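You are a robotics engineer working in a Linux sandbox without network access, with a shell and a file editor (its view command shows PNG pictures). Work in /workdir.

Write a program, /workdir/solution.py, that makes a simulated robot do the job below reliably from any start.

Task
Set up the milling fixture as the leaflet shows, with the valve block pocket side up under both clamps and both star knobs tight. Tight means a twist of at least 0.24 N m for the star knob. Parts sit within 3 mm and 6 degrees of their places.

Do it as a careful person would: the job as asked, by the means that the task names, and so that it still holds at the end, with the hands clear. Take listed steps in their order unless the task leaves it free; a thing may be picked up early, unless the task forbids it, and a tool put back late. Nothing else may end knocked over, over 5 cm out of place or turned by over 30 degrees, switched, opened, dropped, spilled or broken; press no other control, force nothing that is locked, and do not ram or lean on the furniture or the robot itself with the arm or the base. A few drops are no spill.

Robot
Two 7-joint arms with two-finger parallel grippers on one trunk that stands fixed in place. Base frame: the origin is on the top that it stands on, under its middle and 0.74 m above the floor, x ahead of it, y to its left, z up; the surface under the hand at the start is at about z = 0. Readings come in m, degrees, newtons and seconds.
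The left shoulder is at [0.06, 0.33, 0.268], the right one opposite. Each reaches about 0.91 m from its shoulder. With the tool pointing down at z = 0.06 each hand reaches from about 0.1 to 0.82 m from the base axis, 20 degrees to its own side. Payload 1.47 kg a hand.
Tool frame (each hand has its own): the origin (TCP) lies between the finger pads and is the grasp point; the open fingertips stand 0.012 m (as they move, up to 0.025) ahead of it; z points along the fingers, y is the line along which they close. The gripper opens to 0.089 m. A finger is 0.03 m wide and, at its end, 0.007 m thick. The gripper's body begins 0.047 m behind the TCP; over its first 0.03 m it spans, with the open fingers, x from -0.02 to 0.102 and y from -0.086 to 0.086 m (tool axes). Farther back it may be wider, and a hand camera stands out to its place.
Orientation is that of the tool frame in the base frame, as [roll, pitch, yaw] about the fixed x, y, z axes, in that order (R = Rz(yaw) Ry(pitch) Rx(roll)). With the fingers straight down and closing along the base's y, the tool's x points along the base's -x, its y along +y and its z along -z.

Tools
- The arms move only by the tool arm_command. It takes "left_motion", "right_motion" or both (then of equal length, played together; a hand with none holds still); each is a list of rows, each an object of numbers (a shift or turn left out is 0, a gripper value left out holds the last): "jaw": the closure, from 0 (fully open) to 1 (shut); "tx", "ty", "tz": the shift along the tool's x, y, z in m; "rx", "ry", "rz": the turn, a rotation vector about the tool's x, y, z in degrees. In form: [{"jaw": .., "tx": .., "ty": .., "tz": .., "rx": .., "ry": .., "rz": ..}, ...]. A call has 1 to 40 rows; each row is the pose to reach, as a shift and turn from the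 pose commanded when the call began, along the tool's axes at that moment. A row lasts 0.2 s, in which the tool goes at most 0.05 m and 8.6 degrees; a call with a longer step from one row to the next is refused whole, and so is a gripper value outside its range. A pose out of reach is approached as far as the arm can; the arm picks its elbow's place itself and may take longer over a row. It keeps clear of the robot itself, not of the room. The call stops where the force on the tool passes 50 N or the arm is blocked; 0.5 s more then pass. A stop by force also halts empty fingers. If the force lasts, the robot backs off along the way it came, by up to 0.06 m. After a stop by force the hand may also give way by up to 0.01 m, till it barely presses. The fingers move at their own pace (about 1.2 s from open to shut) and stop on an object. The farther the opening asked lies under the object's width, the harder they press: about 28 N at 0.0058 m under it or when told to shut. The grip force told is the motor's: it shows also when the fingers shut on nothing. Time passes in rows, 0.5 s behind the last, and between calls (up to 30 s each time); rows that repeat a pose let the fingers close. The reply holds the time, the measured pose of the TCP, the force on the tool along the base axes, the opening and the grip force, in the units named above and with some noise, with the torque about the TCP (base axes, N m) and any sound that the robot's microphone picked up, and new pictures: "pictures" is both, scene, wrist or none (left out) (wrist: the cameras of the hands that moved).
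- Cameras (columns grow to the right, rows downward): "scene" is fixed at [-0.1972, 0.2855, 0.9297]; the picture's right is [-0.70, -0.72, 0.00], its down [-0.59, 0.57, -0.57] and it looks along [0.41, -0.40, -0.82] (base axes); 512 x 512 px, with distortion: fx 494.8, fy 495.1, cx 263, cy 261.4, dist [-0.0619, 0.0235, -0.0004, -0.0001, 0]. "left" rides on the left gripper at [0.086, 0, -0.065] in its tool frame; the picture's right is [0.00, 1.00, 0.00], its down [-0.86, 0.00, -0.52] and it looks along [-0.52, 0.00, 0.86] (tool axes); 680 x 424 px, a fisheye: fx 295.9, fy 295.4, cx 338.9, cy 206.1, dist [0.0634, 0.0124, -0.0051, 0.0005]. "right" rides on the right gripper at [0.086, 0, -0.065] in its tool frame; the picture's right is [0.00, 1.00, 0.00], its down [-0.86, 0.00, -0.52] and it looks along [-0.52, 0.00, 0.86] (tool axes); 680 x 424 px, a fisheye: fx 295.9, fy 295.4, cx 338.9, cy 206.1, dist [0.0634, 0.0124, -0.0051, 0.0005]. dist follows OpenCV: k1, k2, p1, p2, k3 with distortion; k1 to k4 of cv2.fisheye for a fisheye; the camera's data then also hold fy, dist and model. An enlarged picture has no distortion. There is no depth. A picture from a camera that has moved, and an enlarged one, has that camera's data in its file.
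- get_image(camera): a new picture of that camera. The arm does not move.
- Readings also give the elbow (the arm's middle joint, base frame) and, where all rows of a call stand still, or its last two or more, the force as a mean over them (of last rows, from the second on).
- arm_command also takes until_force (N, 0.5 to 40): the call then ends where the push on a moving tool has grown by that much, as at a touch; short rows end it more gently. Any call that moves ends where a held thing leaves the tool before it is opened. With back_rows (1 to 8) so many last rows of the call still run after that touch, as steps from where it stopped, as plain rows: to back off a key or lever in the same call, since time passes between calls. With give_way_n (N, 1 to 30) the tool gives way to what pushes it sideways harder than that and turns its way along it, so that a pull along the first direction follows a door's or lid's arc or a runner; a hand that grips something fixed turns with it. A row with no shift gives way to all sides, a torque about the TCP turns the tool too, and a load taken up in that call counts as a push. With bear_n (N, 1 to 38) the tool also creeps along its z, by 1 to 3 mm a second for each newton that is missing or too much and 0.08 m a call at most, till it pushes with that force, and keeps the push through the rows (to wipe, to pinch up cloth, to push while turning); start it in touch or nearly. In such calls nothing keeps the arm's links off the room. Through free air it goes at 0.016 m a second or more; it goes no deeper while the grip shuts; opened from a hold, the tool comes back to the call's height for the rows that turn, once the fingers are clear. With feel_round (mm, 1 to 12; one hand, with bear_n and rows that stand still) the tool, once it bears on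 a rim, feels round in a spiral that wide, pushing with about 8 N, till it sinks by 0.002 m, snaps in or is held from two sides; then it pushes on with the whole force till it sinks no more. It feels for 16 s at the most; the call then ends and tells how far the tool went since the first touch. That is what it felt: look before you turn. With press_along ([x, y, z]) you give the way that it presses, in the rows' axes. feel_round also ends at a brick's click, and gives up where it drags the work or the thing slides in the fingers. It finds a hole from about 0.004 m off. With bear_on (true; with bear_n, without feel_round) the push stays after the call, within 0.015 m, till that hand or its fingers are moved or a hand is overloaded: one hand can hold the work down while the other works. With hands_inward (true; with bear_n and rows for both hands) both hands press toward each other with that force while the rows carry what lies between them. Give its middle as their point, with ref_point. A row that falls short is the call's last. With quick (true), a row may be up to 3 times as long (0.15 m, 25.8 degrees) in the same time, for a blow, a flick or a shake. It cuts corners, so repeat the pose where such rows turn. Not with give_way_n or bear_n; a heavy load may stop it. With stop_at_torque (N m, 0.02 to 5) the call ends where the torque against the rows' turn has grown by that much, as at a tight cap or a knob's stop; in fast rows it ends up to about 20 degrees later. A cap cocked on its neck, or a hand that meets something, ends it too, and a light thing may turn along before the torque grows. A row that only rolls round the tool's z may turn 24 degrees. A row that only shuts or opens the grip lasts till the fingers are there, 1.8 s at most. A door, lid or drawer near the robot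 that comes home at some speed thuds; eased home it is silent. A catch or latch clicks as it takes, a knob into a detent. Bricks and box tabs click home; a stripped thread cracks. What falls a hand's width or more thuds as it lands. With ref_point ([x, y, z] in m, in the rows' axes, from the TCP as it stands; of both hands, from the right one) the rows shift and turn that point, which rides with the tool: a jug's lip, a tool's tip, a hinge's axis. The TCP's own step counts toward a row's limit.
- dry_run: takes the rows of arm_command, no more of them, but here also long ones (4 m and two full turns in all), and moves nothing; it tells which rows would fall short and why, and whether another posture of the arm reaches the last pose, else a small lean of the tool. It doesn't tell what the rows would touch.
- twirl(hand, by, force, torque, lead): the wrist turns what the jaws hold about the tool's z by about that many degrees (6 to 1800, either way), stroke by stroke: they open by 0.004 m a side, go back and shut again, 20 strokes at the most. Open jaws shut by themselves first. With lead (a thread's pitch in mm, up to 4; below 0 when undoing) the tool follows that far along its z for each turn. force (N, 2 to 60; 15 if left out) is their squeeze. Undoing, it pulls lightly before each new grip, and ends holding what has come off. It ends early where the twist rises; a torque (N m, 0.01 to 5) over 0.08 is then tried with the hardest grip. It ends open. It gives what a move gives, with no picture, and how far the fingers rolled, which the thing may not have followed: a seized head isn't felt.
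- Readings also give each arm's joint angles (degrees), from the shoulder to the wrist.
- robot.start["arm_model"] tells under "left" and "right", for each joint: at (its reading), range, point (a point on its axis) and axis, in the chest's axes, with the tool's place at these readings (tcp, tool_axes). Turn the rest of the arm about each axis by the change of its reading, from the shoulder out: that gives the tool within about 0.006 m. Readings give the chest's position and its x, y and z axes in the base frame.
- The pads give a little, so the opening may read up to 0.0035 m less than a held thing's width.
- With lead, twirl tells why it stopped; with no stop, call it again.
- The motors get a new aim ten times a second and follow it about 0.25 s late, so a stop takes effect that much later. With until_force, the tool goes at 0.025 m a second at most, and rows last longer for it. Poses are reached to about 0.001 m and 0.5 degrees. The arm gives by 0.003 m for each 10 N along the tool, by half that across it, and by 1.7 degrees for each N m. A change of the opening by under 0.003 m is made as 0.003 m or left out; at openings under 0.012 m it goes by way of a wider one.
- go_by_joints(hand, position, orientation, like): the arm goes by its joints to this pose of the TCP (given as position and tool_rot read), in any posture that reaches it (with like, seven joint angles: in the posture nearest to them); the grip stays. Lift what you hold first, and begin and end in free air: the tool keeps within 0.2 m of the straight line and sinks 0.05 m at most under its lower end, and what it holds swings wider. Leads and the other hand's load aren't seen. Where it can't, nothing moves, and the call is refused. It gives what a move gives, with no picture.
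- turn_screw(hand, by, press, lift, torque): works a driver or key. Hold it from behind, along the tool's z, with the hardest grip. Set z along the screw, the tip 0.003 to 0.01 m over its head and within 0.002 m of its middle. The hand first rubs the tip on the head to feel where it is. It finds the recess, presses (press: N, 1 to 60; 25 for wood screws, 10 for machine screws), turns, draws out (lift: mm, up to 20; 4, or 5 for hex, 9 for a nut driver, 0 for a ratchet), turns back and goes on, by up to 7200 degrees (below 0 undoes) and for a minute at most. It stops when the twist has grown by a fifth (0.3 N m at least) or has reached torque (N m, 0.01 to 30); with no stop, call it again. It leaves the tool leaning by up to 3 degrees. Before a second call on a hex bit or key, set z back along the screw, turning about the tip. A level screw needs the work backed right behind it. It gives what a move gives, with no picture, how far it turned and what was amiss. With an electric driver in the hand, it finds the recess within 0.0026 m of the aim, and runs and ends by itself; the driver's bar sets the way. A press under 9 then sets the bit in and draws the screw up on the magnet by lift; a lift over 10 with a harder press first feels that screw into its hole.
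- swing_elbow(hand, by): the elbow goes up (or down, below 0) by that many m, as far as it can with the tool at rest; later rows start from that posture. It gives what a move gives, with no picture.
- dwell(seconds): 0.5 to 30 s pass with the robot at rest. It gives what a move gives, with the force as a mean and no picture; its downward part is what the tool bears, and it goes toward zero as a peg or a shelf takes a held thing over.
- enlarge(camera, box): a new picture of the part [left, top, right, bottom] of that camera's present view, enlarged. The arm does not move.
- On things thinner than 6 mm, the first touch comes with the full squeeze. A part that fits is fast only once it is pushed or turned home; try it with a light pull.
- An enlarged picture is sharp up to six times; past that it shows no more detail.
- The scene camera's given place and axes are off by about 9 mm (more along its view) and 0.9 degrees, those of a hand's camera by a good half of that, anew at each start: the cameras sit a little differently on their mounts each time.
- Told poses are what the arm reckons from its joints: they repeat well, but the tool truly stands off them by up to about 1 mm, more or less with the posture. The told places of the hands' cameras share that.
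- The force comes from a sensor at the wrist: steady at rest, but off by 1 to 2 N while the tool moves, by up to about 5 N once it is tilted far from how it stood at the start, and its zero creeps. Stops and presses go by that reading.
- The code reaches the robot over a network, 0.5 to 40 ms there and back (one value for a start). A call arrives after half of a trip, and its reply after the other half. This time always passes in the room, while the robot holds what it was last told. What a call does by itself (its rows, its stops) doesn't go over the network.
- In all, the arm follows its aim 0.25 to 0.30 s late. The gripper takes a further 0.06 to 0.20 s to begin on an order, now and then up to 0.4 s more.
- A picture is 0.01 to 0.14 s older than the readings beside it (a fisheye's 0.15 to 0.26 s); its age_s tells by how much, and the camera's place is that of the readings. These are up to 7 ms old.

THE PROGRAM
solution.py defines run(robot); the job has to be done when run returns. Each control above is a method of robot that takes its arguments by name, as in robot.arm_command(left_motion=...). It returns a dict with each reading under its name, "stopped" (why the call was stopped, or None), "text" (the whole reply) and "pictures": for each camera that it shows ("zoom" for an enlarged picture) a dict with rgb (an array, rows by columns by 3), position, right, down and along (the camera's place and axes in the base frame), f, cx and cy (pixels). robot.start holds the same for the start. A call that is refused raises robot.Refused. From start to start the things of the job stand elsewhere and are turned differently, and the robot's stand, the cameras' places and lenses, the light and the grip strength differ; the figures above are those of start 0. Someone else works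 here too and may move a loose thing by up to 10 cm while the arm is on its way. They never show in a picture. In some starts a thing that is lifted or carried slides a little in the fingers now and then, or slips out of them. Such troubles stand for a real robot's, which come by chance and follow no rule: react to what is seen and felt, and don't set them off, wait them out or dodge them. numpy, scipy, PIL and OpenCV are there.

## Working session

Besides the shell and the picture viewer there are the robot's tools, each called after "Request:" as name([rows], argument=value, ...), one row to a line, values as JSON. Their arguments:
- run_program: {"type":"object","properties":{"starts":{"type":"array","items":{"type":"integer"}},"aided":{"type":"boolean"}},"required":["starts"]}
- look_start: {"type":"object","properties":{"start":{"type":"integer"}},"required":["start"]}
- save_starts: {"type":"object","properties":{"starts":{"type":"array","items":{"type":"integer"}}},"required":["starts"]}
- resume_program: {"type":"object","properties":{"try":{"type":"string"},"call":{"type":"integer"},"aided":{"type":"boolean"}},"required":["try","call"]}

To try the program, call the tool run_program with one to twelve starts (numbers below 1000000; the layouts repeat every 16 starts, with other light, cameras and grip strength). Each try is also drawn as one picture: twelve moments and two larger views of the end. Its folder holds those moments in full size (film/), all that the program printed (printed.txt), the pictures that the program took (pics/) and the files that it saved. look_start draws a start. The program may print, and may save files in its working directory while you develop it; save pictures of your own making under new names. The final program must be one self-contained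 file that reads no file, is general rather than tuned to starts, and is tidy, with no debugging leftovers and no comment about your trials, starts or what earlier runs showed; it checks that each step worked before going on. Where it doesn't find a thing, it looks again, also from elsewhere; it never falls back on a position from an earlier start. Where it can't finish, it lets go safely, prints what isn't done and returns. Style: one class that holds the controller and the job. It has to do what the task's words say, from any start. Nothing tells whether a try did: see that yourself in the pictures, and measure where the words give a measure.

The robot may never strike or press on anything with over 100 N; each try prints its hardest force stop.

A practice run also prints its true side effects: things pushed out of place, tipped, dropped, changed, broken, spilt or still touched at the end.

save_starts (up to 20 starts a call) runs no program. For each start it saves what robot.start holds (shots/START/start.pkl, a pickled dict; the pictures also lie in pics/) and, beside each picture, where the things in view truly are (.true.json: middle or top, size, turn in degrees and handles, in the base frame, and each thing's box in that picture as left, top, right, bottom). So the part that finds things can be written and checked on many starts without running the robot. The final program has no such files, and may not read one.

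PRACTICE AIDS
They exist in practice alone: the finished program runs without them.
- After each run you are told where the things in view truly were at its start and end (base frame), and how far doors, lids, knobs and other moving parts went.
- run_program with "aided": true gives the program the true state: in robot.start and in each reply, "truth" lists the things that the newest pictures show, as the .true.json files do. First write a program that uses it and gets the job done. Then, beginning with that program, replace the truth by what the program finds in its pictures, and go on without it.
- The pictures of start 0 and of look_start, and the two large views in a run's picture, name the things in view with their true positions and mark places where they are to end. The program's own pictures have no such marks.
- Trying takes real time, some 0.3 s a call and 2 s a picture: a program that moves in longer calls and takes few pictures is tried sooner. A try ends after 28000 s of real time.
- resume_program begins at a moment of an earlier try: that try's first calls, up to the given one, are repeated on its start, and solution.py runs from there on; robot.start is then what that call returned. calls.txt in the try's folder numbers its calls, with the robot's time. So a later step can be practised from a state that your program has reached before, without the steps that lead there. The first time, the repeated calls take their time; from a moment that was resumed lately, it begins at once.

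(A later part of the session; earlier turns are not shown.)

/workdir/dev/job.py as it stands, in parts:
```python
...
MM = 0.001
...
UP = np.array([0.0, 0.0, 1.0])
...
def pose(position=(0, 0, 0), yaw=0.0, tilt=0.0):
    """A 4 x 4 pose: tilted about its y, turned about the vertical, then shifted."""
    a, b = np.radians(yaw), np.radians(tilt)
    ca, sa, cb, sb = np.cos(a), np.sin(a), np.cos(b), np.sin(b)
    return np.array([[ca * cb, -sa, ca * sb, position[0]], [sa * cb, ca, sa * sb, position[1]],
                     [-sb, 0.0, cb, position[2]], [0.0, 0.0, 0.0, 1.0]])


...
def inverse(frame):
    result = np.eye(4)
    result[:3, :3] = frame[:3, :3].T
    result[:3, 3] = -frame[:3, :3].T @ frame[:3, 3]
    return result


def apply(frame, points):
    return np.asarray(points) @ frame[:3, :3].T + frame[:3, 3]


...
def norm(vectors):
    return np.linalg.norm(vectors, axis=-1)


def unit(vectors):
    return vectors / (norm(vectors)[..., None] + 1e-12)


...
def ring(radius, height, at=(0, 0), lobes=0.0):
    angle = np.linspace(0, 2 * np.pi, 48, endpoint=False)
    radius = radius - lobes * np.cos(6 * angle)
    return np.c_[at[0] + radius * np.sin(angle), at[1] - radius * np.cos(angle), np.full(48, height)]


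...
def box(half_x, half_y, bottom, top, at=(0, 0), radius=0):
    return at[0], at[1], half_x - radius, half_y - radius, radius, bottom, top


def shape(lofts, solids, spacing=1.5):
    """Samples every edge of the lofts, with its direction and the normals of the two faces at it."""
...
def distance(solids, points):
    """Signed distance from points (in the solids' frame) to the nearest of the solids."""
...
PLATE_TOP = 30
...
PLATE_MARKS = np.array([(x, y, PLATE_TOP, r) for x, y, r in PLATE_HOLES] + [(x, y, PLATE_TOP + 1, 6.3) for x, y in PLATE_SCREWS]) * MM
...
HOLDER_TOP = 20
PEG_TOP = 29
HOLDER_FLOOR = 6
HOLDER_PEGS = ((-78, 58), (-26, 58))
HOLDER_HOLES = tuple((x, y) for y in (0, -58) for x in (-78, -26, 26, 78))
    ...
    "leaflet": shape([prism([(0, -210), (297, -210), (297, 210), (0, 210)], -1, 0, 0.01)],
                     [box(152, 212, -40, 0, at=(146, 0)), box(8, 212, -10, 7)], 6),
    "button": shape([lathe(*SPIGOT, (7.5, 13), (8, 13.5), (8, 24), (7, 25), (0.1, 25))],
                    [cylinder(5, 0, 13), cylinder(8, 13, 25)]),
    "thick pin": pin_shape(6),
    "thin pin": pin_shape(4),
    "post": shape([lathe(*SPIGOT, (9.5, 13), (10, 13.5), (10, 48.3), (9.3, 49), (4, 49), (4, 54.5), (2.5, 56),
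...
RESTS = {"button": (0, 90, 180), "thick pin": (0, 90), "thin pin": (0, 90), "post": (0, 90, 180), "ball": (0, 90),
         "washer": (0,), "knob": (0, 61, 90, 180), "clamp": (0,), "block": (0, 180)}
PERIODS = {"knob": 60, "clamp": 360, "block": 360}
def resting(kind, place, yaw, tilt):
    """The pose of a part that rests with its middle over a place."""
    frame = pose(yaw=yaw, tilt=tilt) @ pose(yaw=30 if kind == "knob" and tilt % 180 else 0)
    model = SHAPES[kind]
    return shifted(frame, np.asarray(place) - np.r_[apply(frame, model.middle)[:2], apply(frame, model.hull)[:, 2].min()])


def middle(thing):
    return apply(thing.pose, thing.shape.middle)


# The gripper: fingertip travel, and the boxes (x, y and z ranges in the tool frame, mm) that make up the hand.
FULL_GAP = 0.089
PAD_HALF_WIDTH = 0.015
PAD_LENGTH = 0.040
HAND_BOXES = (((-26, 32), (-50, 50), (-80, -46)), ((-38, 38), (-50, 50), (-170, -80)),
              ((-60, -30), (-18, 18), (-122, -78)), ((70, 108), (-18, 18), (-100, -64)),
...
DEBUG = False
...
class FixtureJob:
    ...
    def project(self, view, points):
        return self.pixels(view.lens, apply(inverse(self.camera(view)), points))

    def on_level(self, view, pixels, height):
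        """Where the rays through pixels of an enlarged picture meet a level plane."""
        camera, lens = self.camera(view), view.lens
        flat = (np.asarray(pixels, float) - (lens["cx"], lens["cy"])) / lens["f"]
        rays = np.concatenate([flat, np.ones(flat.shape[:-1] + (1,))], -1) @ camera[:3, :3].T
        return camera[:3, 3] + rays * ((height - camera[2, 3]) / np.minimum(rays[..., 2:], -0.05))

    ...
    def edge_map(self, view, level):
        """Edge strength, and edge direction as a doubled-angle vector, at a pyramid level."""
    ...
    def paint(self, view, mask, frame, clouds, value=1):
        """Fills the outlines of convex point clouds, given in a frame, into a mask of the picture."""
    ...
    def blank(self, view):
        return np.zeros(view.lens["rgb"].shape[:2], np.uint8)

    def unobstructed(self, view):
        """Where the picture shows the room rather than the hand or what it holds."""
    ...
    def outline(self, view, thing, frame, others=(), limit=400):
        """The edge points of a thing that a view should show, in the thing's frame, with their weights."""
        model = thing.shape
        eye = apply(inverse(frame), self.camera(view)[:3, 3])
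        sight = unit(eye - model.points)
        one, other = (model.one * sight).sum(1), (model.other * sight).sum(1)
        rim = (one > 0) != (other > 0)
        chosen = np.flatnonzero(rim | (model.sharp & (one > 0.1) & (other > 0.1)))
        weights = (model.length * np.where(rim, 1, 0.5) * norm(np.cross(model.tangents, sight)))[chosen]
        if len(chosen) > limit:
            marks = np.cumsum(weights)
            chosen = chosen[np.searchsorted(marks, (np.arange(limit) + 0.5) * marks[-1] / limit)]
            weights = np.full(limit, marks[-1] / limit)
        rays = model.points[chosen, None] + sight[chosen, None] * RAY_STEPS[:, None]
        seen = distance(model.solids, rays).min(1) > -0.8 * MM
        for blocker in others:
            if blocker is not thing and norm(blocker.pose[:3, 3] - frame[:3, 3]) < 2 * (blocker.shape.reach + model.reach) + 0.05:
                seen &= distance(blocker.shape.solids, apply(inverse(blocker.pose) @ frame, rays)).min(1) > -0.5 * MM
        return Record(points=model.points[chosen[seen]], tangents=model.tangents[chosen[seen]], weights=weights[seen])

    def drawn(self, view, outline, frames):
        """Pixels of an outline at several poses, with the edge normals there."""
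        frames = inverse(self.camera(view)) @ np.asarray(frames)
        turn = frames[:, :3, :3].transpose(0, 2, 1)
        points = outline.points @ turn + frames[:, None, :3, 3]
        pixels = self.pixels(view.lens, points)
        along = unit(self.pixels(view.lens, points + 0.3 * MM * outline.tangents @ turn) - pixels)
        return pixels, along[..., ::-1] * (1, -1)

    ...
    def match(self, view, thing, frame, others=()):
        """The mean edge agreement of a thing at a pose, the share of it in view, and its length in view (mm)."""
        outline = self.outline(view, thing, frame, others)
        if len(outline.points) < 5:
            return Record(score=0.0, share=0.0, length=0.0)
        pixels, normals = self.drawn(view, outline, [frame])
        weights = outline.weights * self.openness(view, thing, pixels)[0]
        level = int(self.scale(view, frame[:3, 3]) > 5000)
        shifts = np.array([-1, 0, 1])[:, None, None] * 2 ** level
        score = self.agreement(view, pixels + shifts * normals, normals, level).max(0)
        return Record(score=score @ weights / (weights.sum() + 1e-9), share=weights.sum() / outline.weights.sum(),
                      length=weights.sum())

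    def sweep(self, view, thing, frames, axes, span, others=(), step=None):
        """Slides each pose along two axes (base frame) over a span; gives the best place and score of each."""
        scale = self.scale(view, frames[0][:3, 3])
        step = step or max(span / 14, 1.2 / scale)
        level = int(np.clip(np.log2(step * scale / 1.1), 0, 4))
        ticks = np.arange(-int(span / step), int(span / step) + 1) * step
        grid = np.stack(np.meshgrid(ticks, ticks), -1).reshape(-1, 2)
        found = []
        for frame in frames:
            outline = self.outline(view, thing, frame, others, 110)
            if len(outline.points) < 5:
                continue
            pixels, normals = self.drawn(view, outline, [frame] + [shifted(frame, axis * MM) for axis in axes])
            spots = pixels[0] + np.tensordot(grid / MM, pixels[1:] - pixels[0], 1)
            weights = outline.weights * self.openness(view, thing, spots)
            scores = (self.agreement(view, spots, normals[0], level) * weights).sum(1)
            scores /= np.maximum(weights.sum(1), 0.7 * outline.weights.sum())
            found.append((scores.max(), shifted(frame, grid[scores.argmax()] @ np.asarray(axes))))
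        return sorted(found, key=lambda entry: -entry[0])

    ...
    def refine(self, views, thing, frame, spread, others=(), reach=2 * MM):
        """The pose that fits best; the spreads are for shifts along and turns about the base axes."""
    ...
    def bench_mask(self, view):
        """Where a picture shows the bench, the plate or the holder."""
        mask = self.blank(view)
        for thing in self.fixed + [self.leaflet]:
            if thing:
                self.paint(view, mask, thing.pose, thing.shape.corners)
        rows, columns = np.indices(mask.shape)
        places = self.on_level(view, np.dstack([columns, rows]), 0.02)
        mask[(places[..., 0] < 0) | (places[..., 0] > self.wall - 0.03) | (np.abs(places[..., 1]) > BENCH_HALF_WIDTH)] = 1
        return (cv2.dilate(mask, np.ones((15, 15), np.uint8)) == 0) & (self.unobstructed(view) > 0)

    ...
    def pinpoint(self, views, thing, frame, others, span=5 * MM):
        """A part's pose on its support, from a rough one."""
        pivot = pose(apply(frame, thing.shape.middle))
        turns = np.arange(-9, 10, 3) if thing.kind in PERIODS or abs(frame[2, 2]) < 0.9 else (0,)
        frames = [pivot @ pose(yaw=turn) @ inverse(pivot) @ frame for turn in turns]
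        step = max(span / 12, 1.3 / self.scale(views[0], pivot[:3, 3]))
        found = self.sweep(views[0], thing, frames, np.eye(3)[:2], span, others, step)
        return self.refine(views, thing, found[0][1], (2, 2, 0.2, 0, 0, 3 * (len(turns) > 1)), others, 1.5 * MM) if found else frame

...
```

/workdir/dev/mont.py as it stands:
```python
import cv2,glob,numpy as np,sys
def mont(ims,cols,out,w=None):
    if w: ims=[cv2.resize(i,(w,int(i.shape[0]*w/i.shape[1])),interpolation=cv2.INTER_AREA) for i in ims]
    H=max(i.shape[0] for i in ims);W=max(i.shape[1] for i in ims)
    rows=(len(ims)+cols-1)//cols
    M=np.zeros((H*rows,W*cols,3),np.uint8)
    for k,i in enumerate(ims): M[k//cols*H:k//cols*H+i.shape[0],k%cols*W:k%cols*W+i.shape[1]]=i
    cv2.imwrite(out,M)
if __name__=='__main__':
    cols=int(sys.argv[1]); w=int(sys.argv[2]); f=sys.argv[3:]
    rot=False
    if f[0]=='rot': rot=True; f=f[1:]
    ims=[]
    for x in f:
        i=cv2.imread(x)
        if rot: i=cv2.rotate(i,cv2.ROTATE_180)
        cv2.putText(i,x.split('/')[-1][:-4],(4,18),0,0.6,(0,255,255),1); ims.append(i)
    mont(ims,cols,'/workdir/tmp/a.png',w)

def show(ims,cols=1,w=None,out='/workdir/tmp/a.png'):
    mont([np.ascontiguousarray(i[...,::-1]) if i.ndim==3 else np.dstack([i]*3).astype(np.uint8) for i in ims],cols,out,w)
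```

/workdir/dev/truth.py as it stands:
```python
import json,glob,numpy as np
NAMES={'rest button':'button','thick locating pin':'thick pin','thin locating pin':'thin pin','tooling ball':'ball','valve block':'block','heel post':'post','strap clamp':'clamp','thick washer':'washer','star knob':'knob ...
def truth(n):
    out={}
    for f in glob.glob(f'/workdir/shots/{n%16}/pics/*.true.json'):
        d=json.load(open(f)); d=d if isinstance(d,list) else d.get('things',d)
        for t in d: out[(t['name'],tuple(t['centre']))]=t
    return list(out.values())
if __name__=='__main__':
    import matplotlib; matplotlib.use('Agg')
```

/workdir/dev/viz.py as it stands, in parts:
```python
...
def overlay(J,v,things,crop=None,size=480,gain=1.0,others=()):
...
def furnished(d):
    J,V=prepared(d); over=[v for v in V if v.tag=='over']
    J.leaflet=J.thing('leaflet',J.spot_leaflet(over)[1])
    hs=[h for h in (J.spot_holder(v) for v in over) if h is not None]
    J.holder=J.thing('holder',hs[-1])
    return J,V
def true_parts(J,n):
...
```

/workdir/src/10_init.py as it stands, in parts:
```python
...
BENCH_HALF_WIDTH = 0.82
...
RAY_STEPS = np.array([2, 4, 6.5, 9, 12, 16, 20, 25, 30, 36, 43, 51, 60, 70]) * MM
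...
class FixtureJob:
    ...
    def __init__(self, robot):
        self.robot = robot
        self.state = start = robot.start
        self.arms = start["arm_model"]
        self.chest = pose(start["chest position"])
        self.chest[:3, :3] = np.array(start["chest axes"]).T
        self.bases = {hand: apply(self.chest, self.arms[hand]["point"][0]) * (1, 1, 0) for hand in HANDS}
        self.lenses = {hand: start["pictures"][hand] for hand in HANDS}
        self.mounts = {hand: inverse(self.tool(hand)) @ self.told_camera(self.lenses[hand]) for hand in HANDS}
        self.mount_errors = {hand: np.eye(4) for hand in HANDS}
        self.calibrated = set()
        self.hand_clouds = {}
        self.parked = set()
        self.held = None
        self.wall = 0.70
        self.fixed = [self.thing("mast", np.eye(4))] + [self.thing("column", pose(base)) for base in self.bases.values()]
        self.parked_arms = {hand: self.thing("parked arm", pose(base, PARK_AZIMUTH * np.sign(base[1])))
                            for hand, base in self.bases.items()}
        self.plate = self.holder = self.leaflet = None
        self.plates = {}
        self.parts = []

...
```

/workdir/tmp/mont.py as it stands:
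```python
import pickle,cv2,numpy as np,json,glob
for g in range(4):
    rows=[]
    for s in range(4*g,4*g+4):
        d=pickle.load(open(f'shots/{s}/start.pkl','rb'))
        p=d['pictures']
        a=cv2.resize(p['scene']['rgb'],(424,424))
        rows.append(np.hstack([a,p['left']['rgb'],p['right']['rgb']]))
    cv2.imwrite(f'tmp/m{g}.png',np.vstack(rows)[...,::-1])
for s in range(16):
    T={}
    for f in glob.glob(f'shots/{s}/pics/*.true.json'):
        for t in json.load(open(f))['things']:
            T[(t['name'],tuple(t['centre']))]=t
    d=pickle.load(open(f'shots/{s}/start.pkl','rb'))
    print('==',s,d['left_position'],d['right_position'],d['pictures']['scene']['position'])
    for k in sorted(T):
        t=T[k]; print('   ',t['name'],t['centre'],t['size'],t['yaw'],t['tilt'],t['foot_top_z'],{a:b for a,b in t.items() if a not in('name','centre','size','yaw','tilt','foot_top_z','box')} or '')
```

View /workdir/tmp/a.png

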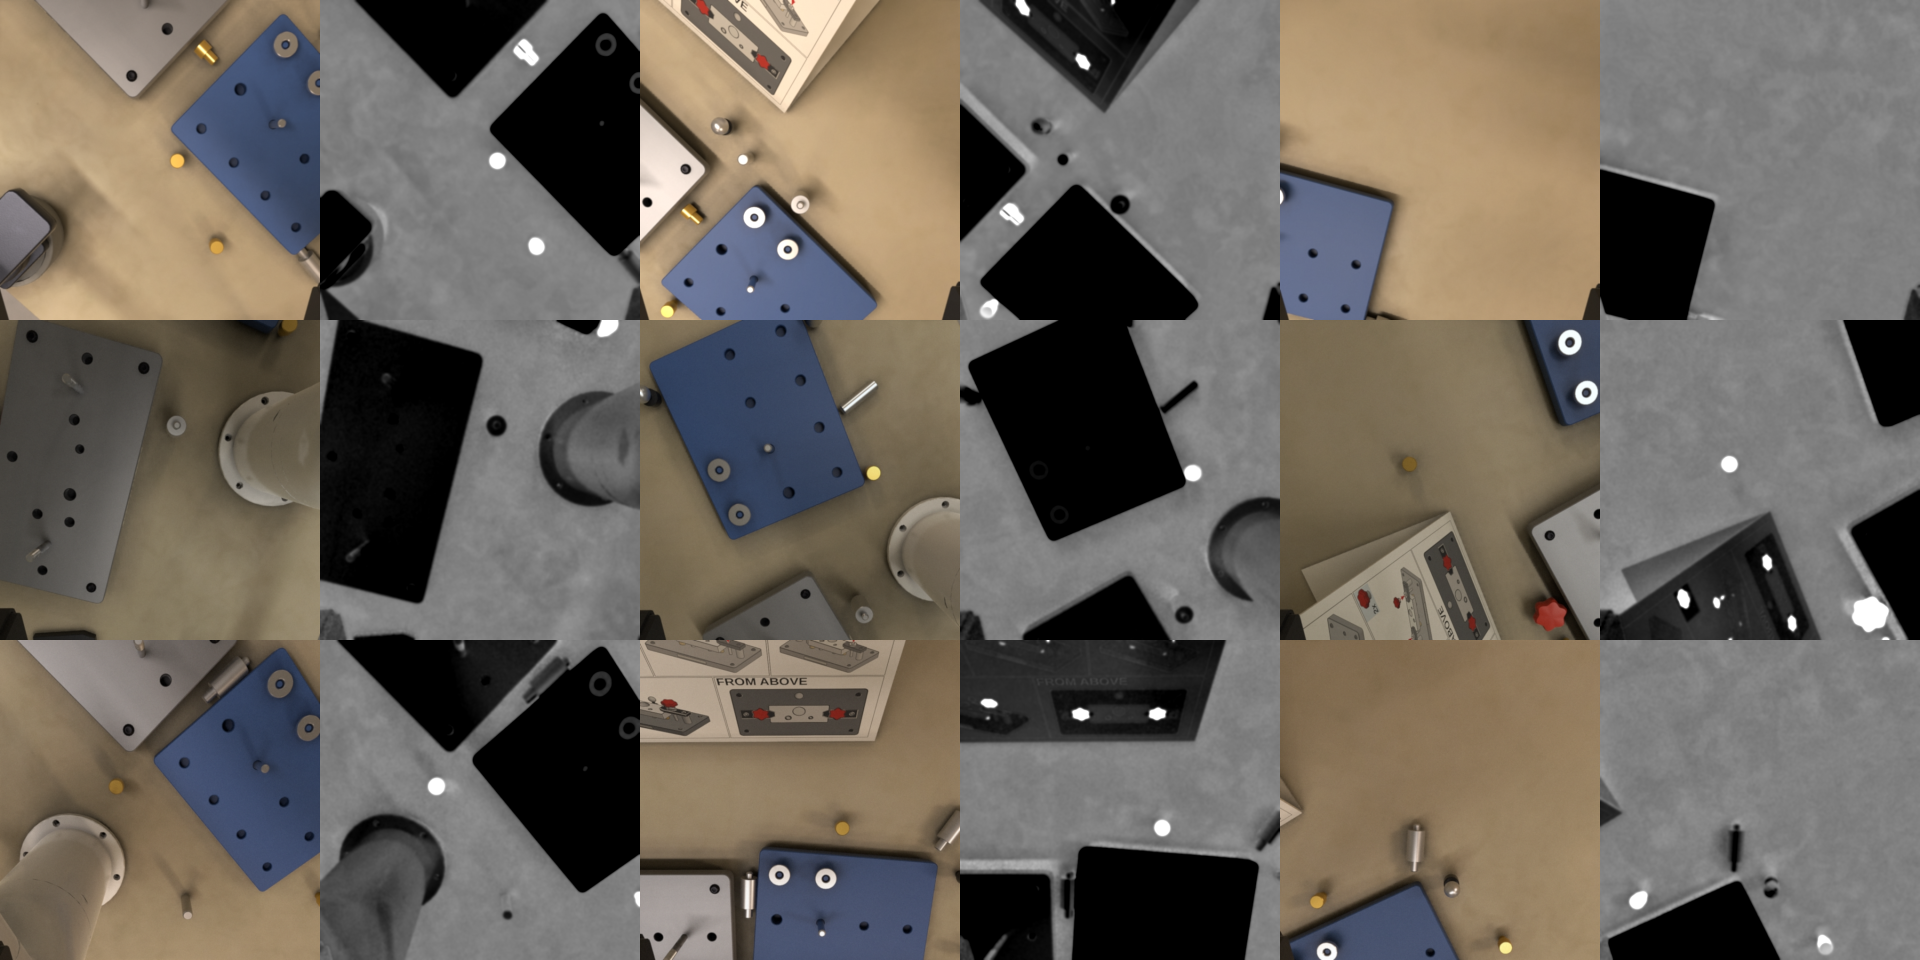

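```bash
cd /workdir; python3 - <<'EOF'
s=open('src/35_edges.py').read()
old=s[s.index("        rays = model.points[chosen, None]"):s.index("    def drawn(")]
s=s.replace(old,'''        rays = model.points[chosen, None] + sight[chosen, None] * RAY_STEPS[:, None]
        seen = distance(model.solids, rays).min(1) > -0.8 * MM
        chosen, weights, rays = chosen[seen], weights[seen], rays[seen]
        across = unit(np.cross(model.tangents[chosen], unit(eye - model.middle)))
        weights = weights / (0.4 + 2 * (across @ across.T) ** 16 @ weights / (weights.sum() + 1e-9))
        seen = np.ones(len(chosen), bool)
        for blocker in others:
            if blocker is not thing and norm(middle(blocker) - frame[:3, 3]) < blocker.shape.reach + 2 * model.reach + 0.05:
                seen &= distance(blocker.shape.solids, apply(inverse(blocker.pose) @ frame, rays)).min(1) > -0.5 * MM
        return Record(points=model.points[chosen[seen]], tangents=model.tangents[chosen[seen]], weights=weights[seen],
                      whole=weights.sum())

''')
s=s.replace("share=weights.sum() / outline.weights.sum(),","share=weights.sum() / outline.whole,")
s=s.replace("scores /= np.maximum(weights.sum(1), 0.7 * outline.weights.sum())","scores /= np.maximum(weights.sum(1), max(0.7 * outline.weights.sum(), 0.4 * outline.whole))")
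open('src/35_edges.py','w').write(s)
s=open('src/00_head.py').read()
s=s.replace("[box(152, 212, -40, 0, at=(146, 0)), box(8, 212, -10, 7)], 6)","""[box(152, 212, -50, 0, at=(146, 0)), box(8, 212, -10, 7), box(85, 212, -120, 0, at=(145, 0)),
                      box(35, 212, -170, 0, at=(115, 0))], 6)""")
s=s.replace('''def middle(thing):
    return apply(thing.pose, thing.shape.middle)
''','''def middle(thing):
    return apply(thing.pose, thing.shape.middle)


def overlap(one, other):
    """How deep two things reach into each other."""
    return -min(distance(b.shape.solids, apply(inverse(b.pose) @ a.pose, np.r_[a.shape.hull, a.shape.points[::7], [a.shape.middle]])).min()
                for a, b in ((one, other), (other, one)))
''')
open('src/00_head.py','w').write(s)
EOF
cat > src/42_parts.py <<'EOF'
    # ---------------------------------------------------------------------------------- loose parts

    def bench_mask(self, view):
        """Where a picture shows the bench, the plate or the holder."""
        if "bench" not in view.cache:
            mask = self.blank(view)
            for thing in self.fixed + [self.leaflet]:
                self.paint(view, mask, thing.pose, thing.shape.corners)
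            x, y, _ = self.on_level(view, np.dstack(np.indices(mask.shape)[::-1]), 0.02).transpose(2, 0, 1)
            mask[(x < 0) | (x > self.wall - 0.03) | (np.abs(y) > BENCH_HALF_WIDTH)] = 1
            view.cache["bench"] = (cv2.dilate(mask, np.ones((11, 11), np.uint8)) == 0) & (self.unobstructed(view) > 0)
        return view.cache["bench"]

    def silhouette(self, view, thing, margin=0.0, clouds=None):
        """The pixels that a thing covers, grown or shrunk by a margin in m."""
        mask = self.paint(view, self.blank(view), thing.pose, thing.shape.corners if clouds is None else clouds)
        margin *= self.scale(view, middle(thing))
        if margin < 0:
            return cv2.distanceTransform(mask, cv2.DIST_L2, 3) > -margin
        return cv2.distanceTransform(1 - mask, cv2.DIST_L2, 3) <= margin

    def foreground(self, view):
        """The pixels whose colour marks a part: red, yellow, or greyer than the bench or the holder."""
        if "foreground" in view.cache:
            return view.cache["foreground"]
        colours = cv2.GaussianBlur(self.colours(view), (0, 0), 2)
        seen = self.bench_mask(view)
        bare = seen & ~self.silhouette(view, self.plate, 3 * MM) & ~self.silhouette(view, self.holder, 3 * MM)
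        if bare.mean() > 0.1:
            self.bench_colours[view.hand] = np.median(colours[bare], 0)
        usual = self.bench_colours.get(view.hand, np.median(colours, (0, 1)))
        plain = (bare & (norm((colours - usual)[..., 1:]) < 0.15))[..., None]
        local = cv2.resize(np.dstack([(colours - usual) * plain, plain]).astype(np.float32), (64, 64), interpolation=cv2.INTER_AREA)
        local = cv2.resize(cv2.GaussianBlur(local, (0, 0), 5), plain.shape[1::-1])
        light, warm, green = (colours - usual - local[..., :3] / (local[..., 3:] + 0.01)).transpose(2, 0, 1)
        grey = bare & (warm < -0.065)
        top = seen & self.silhouette(view, self.holder, -3 * MM, self.holder.shape.corners[:1])
        if top.any():
            grey |= top & (warm > np.median(warm[top]) + 0.3) & (light > np.median(light[top]) - 0.1)
        marks = [apply(pose(mark[:3]), ring(mark[3] + 3 * MM, 0)) for mark in PLATE_MARKS]
        top = seen & self.silhouette(view, self.plate, -4 * MM, [self.plate.shape.corners[0] * (1, 1, 0) + UP * PLATE_TOP * MM])
        top &= ~self.silhouette(view, self.plate, 2.5 * MM, self.plate.shape.corners[1:] + marks)
        grey |= top & (cv2.dilate(self.edge_map(view, 0).strength, np.ones((5, 5), np.uint8)) > 3)
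        red, yellow = seen & (warm > 0.25) & (green < -0.35), seen & (green > 0.17)
        view.cache["foreground"] = Record(red=red, yellow=yellow, grey=grey & ~red & ~yellow, light=light)
        return view.cache["foreground"]

    def placings(self, view, part, pixel):
        """Groups of poses in which a part seen at a pixel may rest: on the bench, the plate or the holder."""
        heights = [0.0]
        for thing, top in ((self.plate, PLATE_TOP * MM), (self.holder, HOLDER_TOP * MM)):
            place = apply(inverse(thing.pose), self.on_level(view, pixel, top + 0.01))
            outside = np.max(np.abs(place[:2]) - thing.shape.hull[:, :2].max(0))
            heights = heights * int(outside > -0.03) + [top] * int(outside < 0.01)
        for tilt in RESTS[part.kind]:
            period = 180 if "pin" in part.kind and tilt else 360 if tilt % 180 else PERIODS.get(part.kind, 1)
            for height in heights:
                level = apply(resting(part.kind, (0, 0, height), 0, tilt), part.shape.hull)[:, 2].max()
                place = np.r_[self.on_level(view, pixel, level)[:2], height]
                yield [resting(part.kind, place, yaw, tilt) for yaw in range(0, period, 12)]

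    def pinpoint(self, views, thing, frame, others, span=5 * MM):
        """A part's pose on its support, from a rough one."""
        pivot = pose(apply(frame, thing.shape.middle))
        turns = np.arange(-9, 10, 3) if thing.kind in PERIODS or abs(frame[2, 2]) < 0.9 else (0,)
        frames = [pivot @ pose(yaw=turn) @ inverse(pivot) @ frame for turn in turns]
        step = max(span / 12, 1.3 / self.scale(views[0], pivot[:3, 3]))
        found = self.sweep(views[0], thing, frames, np.eye(3)[:2], span, others, step)
        return self.refine(views, thing, found[0][1], (2, 2, 0.2, 0, 0, 3 * (len(turns) > 1)), others, 1.5 * MM) if found else frame

    def identify(self, view, pixel, blob, kinds, others):
        """The part that best accounts for a blob of the picture at a pixel, or None."""
        guesses = []
        for kind in kinds:
            part = self.thing(kind, None)
            for frames in self.placings(view, part, pixel):
                found = self.sweep(view, part, frames, np.eye(3)[:2], max(0.014, 0.8 * part.shape.reach), others)
                guesses += [(score, self.thing(kind, frame)) for score, frame in found[:2 if len(frames) > 9 else 1]]
            for x, y in {"washer": HOLDER_PEGS, "thin pin": HOLDER_HOLES}.get(kind, ()):
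                part = self.thing(kind, self.holder.pose @ pose(np.array([x, y, PEG_TOP if kind == "washer" else HOLDER_FLOOR]) * MM))
                if self.silhouette(view, part, 5 * MM)[pixel[::-1]]:
                    guesses.append((1.0, part))
        parts = []
        for score, part in sorted(guesses, key=lambda guess: -guess[0])[:12]:
            if score < 0.25 or not self.silhouette(view, part, 5 * MM)[pixel[::-1]]:
                continue
            part.pose = self.pinpoint([view], part, part.pose, others)
            if score == 1.0 or max(overlap(part, other) for other in others) < 3 * MM:
                part.match = self.match(view, part, part.pose, others)
                part.cover = self.silhouette(view, part, 1.5 * MM)[blob].mean()
                part.merit = part.match.score + 0.4 * part.cover + 0.04 * np.log(part.match.length + 1) + 0.05 * (score == 1.0)
                parts += [part] * int(part.match.share > 0.35)
                if DEBUG: print('      ', part.kind, round(score, 2), np.round(middle(part), 3), round(part.pose[2, 2], 1), {k: round(float(v), 2) for k, v in vars(part.match).items()}, round(part.cover, 2), round(part.merit, 2))
        return max(parts, key=lambda part: part.merit, default=None)

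    def detect(self, view, known, least=0.68):
        """The parts that a view shows besides the known ones, and the places of blobs that stay in doubt."""
        marked = self.foreground(view)
        rest = marked.red | marked.yellow | marked.grey
        for part in known:
            rest &= ~self.silhouette(view, part, 4 * MM)
        inner = cv2.distanceTransform(np.pad(self.unobstructed(view), 1).astype(np.uint8), cv2.DIST_L2, 3)[1:-1, 1:-1]
        scale = self.scale(view, self.on_level(view, np.array(rest.shape[::-1]) / 2, 0.02))
        found, doubts = [], []
        for _ in range(14):
            _, peak, _, pixel = cv2.minMaxLoc(cv2.GaussianBlur(rest.astype(np.float32), (0, 0), 3 * MM * scale) * rest)
            if peak < 0.25:
                break
            colour = next(mask for mask in (marked.red, marked.yellow, marked.grey) if mask[pixel[::-1]])
            labels = cv2.connectedComponents((rest & colour).astype(np.uint8))[1]
            blob = labels == labels[pixel[::-1]]
            depth = cv2.distanceTransform(blob.astype(np.uint8), cv2.DIST_L2, 3)
            rows, columns = np.nonzero(depth > 0.8 * depth.max())
            centre = norm(np.c_[rows - rows.mean(), columns - columns.mean()]).argmin()
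            pixel = (int(columns[centre]), int(rows[centre]))
            area, dark = blob.sum() / (scale * MM) ** 2, np.median(marked.light[blob]) < -0.15
            kinds = (["knob"] if colour is marked.red else ["button"] if colour is marked.yellow else
                     ["thick pin", "thin pin", "post", "ball", "washer"] * int(area < 2500)
                     + ["clamp"] * int(area > 400 and dark) + ["block"] * int(area > 900))
            part = None
            if inner[pixel[::-1]] > 10 * MM * scale:
                part = self.identify(view, pixel, blob, kinds, [self.plate, self.holder] + known + found)
            if DEBUG: print('  seed', pixel, round(peak, 2), round(area), kinds, part and part.kind)
            if part and part.match.score > least and (inner[blob].min() > 3 or part.match.share > 0.7 and part.cover > 0.9 and area > 900):
                found.append(part)
                rest &= ~self.silhouette(view, part, 4 * MM)
            else:
                doubts.append(Record(place=self.on_level(view, pixel, 0.025), guess=part, area=area))
                rest &= ~blob
        return found, doubts

EOF
sed -i 's/        self.plates = {}/        self.plates = {}\n        self.bench_colours = {}/' src/10_init.py
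./build.sh dev/e5.py; cd dev; cat > t7.py <<'EOF'
from viz import *
import job
job.DEBUG=len(sys.argv)>2
d=sys.argv[1]; J,V=furnished(d); n=int(d.split('start')[1]); P=true_parts(J,n)
T=[v for v in V if v.tag=='tile']
for v in T:
    m=J.match(v,J.holder,J.holder.pose)
    if m.share>0.6: J.holder.pose=J.refine([v],J.holder,J.holder.pose,(3,3,0.3,0,0,1),reach=0.004)
ims=[];hit={};t=time.time();nd=0
for k,v in enumerate(T):
    if job.DEBUG and k!=int(sys.argv[2]): continue
    F,D=J.detect(v,[])
    for f,sure in [(f,1) for f in F]+[(x.guess,0) for x in D if x.guess]:
        j=np.argmin([norm(middle(p)-middle(f)) for p in P]); p=P[j]; ok=p.kind==f.kind and norm(middle(p)-middle(f))<0.006 and abs(p.pose[2,2]-f.pose[2,2])<.1
        if ok and sure: hit[j]=max(hit.get(j,0),f.match.score)
        if not(ok and sure): print(k,'BAD' if sure else 'doubt','right' if ok else 'wrong',f.kind,round(f.pose[2,2]),(middle(f)*1000).round(),'' if ok else (p.kind,round(norm(middle(p)-middle(f))*1000)),round(f.match.score,2),round(f.match.share,2),round(f.cover,2))
    nd+=sum(norm(np.array([middle(p) for p in P])-x.place).min()>0.05 for x in D)
    m=J.foreground(v); o=overlay(J,v,F,size=380 if not job.DEBUG else 900)
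    fg=cv2.resize((m.red|m.yellow|m.grey).astype(np.uint8),o.shape[:2])>0; o[fg,2]=255
    o[cv2.resize(J.bench_mask(v).astype(np.uint8),o.shape[:2])==0]//=2
    ims.append(o)
print(d,'t',round(time.time()-t),'false doubts',nd,'min',sorted((round(float(s),2),P[j].kind) for j,s in hit.items())[:3],'missed',[(p.kind,middle(p).round(3)) for j,p in enumerate(P) if j not in hit])
show(ims,5 if not job.DEBUG else 1,out=f'/workdir/tmp/d{n}.png')
EOF
export OMP_NUM_THREADS=1; ls -d ../runs/011_* | xargs -P2 -I{} sh -c 'python3 t7.py {} > /tmp/o_$(basename {}) 2>&1'; cat /tmp/o_011*
```

```text
2 doubt right clamp 1 [345.  44.   6.]  0.88 0.66 1.0
2 doubt right clamp 1 [360. 168.   6.]  0.86 0.56 1.0
2 doubt wrong ball 1 [ 45. -28.  27.] ('thick pin', 102) 0.38 1.0 0.86
2 doubt right thick pin 1 [125. -93.  23.]  0.67 1.0 1.0
2 doubt wrong thick pin 0 [ 8. 40.  6.] ('knob', 154) 0.36 0.78 0.83
2 doubt wrong ball 1 [45. 16. 27.] ('knob', 125) 0.43 1.0 0.93
6 doubt right washer 1 [ 393. -340.   32.]  0.9 0.64 1.0
6 doubt right ball 1 [ 131. -210.   27.]  0.62 1.0 1.0
7 doubt right post 0 [ 462. -466.   10.]  0.63 1.0 1.0
7 doubt wrong post -1 [ 340. -202.   28.] ('button', 21) 0.38 0.77 0.82
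8 doubt right post 0 [ 463. -465.   10.]  0.64 1.0 1.0
../runs/011_start0 t 26 false doubts 5 min [(0.69, 'thick pin'), (0.7, 'ball'), (0.79, 'post')] missed [('post', array([ 0.464, -0.465,  0.01 ]))]
1 doubt right block 1 [ 74. 148.  12.]  0.91 0.67 1.0
2 doubt wrong thick pin 0 [ 27. -22.   6.] ('clamp', 105) 0.45 0.97 0.67
4 doubt wrong thick pin 0 [ 324. -297.   36.] ('post', 28) 0.79 0.62 0.88
6 doubt right post 0 [ 324. -311.   10.]  0.41 0.82 0.96
7 doubt right post 0 [ 324. -308.   10.]  0.55 0.98 0.99
7 doubt wrong ball 1 [ 349. -314.   28.] ('post', 31) 0.34 0.92 0.64
8 doubt right post 0 [ 400. -546.   10.]  0.46 1.0 0.87
9 doubt right ball 1 [ 346. -562.   27.]  0.68 1.0 0.99
../runs/011_start12 t 21 false doubts 2 min [(0.73, 'thick pin'), (0.79, 'ball'), (0.81, 'button')] missed [('post', array([ 0.325, -0.308,  0.01 ])), ('post', array([ 0.402, -0.545,  0.01 ]))]
5 doubt right button 0 [297.  -9.   8.]  0.56 0.8 1.0
5 doubt wrong post 0 [ 7. 44. 10.] ('knob', 130) 0.24 0.68 0.96
6 doubt right button 0 [300.  -9.   8.]  0.63 1.0 1.0
6 doubt wrong thin pin 0 [ 221. -270.    4.] ('post', 6) 0.53 0.44 0.72
6 doubt wrong thick pin 0 [31. 23.  6.] ('knob', 142) 0.44 1.0 0.76
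7 BAD wrong washer 1 [397. -91.   3.] ('post', 26) 0.89 1.0 1.0
7 doubt right button 0 [299.  -9.   8.]  0.65 1.0 1.0
7 doubt wrong ball 1 [397. -12.  28.] ('thick pin', 7) 0.33 1.0 1.0
9 doubt wrong post 0 [ 227. -271.   10.] ('post', 6) 0.64 1.0 0.77
9 doubt wrong thick pin 1 [ 164. -173.   23.] ('button', 13) 0.65 1.0 1.0
../runs/011_start14 t 21 false doubts 4 min [(0.8, 'ball'), (0.85, 'button'), (0.85, 'thin pin')] missed [('button', array([ 0.297, -0.01 ,  0.008])), ('thick pin', array([ 0.392, -0.01 ,  0.023])), ('post', array([ 0.221, -0.271,  0.01 ])), ('post', array([ 0.401, -0.086,  0.028]))]
1 doubt wrong block -1 [271. 298.  12.] ('block', 52) 0.78 0.36 1.0
5 doubt right thick pin 1 [ 133. -159.   23.]  0.61 1.0 1.0
5 doubt wrong ball 1 [ 39. -26.  27.] ('post', 149) 0.33 1.0 0.98
6 BAD wrong thin pin 1 [ 131. -162.   23.] ('thick pin', 2) 0.78 1.0 0.88
7 doubt wrong post 1 [ 225. -114.   28.] ('ball', 2) 0.49 1.0 1.0
../runs/011_start2 t 25 false doubts 6 min [(0.78, 'post'), (0.81, 'ball'), (0.83, 'thin pin')] missed [('thick pin', array([ 0.133, -0.16 ,  0.023]))]
2 doubt wrong thin pin 0 [-16. -46.   4.] ('block', 196) 0.37 1.0 0.65
2 doubt wrong thick pin 0 [ 31. -12.   6.] ('block', 138) 0.42 1.0 0.69
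2 doubt wrong thick pin 0 [31.  7.  6.] ('block', 132) 0.41 1.0 0.16
5 BAD wrong washer 1 [ 173. -328.    3.] ('post', 25) 0.86 1.0 1.0
6 BAD wrong thin pin 0 [  59. -532.    4.] ('thick pin', 3) 0.76 1.0 0.84
7 doubt wrong thick pin 0 [ 380. -297.    6.] ('knob', 16) 0.3 0.86 1.0
8 doubt right ball 1 [ 254. -641.   27.]  0.62 1.0 1.0
9 BAD wrong washer 1 [  50. -612.    3.] ('post', 32) 0.91 1.0 0.77
9 BAD wrong post 1 [  71. -630.   48.] ('post', 21) 0.76 1.0 0.94
9 doubt right ball 1 [ 254. -641.   27.]  0.64 1.0 0.97
../runs/011_start4 t 21 false doubts 5 min [(0.72, 'post'), (0.83, 'clamp'), (0.85, 'button')] missed [('thick pin', array([ 0.061, -0.531,  0.006])), ('ball', array([ 0.255, -0.64 ,  0.028])), ('post', array([ 0.066, -0.624,  0.028]))]
1 doubt right block 1 [143.  -9.  12.]  0.88 0.57 1.0
2 doubt wrong thin pin 0 [-17. -45.   4.] ('block', 166) 0.51 0.76 0.7
2 doubt wrong ball 1 [ 39. -24.  27.] ('block', 107) 0.31 1.0 0.94
2 doubt wrong thin pin 0 [39.  6.  4.] ('block', 106) 0.4 1.0 0.96
4 doubt right washer 1 [ 364. -435.   31.]  0.93 0.86 1.0
6 BAD wrong washer 1 [ 131. -465.    3.] ('post', 26) 0.88 1.0 1.0
6 doubt right thick pin 1 [ 111. -568.   23.]  0.66 1.0 1.0
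6 doubt right washer 1 [ 365. -435.   31.]  0.89 0.86 1.0
8 doubt right post 0 [ 329. -667.   10.]  0.55 1.0 0.63
9 doubt right post 0 [ 324. -667.   10.]  0.53 1.0 0.98
9 doubt right thick pin 1 [ 112. -568.   23.]  0.67 1.0 1.0
../runs/011_start7 t 19 false doubts 7 min [(0.74, 'ball'), (0.78, 'button'), (0.79, 'button')] missed [('thick pin', array([ 0.113, -0.568,  0.023])), ('post', array([ 0.136, -0.469,  0.028])), ('post', array([ 0.326, -0.667,  0.01 ]))]
```

```bash
cd /workdir/dev; cat > t9.py <<'EOF'
from viz import *
ims=[]
def wire(J,v,t,im,x0,y0,s):
    for c in t.shape.corners:
        p=(J.project(v,apply(t.pose,c))-(x0,y0))*s
        cv2.polylines(im,[cv2.convexHull(p.astype(np.int32))],True,(0,255,0),1)
for d in sorted(glob.glob('../runs/011_*'))[:4]:
    J,V=furnished(d)
    X=np.array([0,0,0.05])
    c=[]
    for v in V:
        p=J.project(v,X)
        h,w=v.lens['rgb'].shape[:2]
        if 10<p[0]<w-10 and 10<p[1]<h-10 and J.unobstructed(v)[int(p[1]),int(p[0])]: c.append(v)
    for v in c[:3]:
        im=overlay(J,v,[],(X,0.14),380,1.5); cc=J.project(v,X); r=0.14*J.scale(v,X)
        wire(J,v,J.fixed[0],im,*(cc-r),190/r); ims.append(im)
show(ims[:10],5)
EOF
python3 t9.py
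```

```text
(no output)
```

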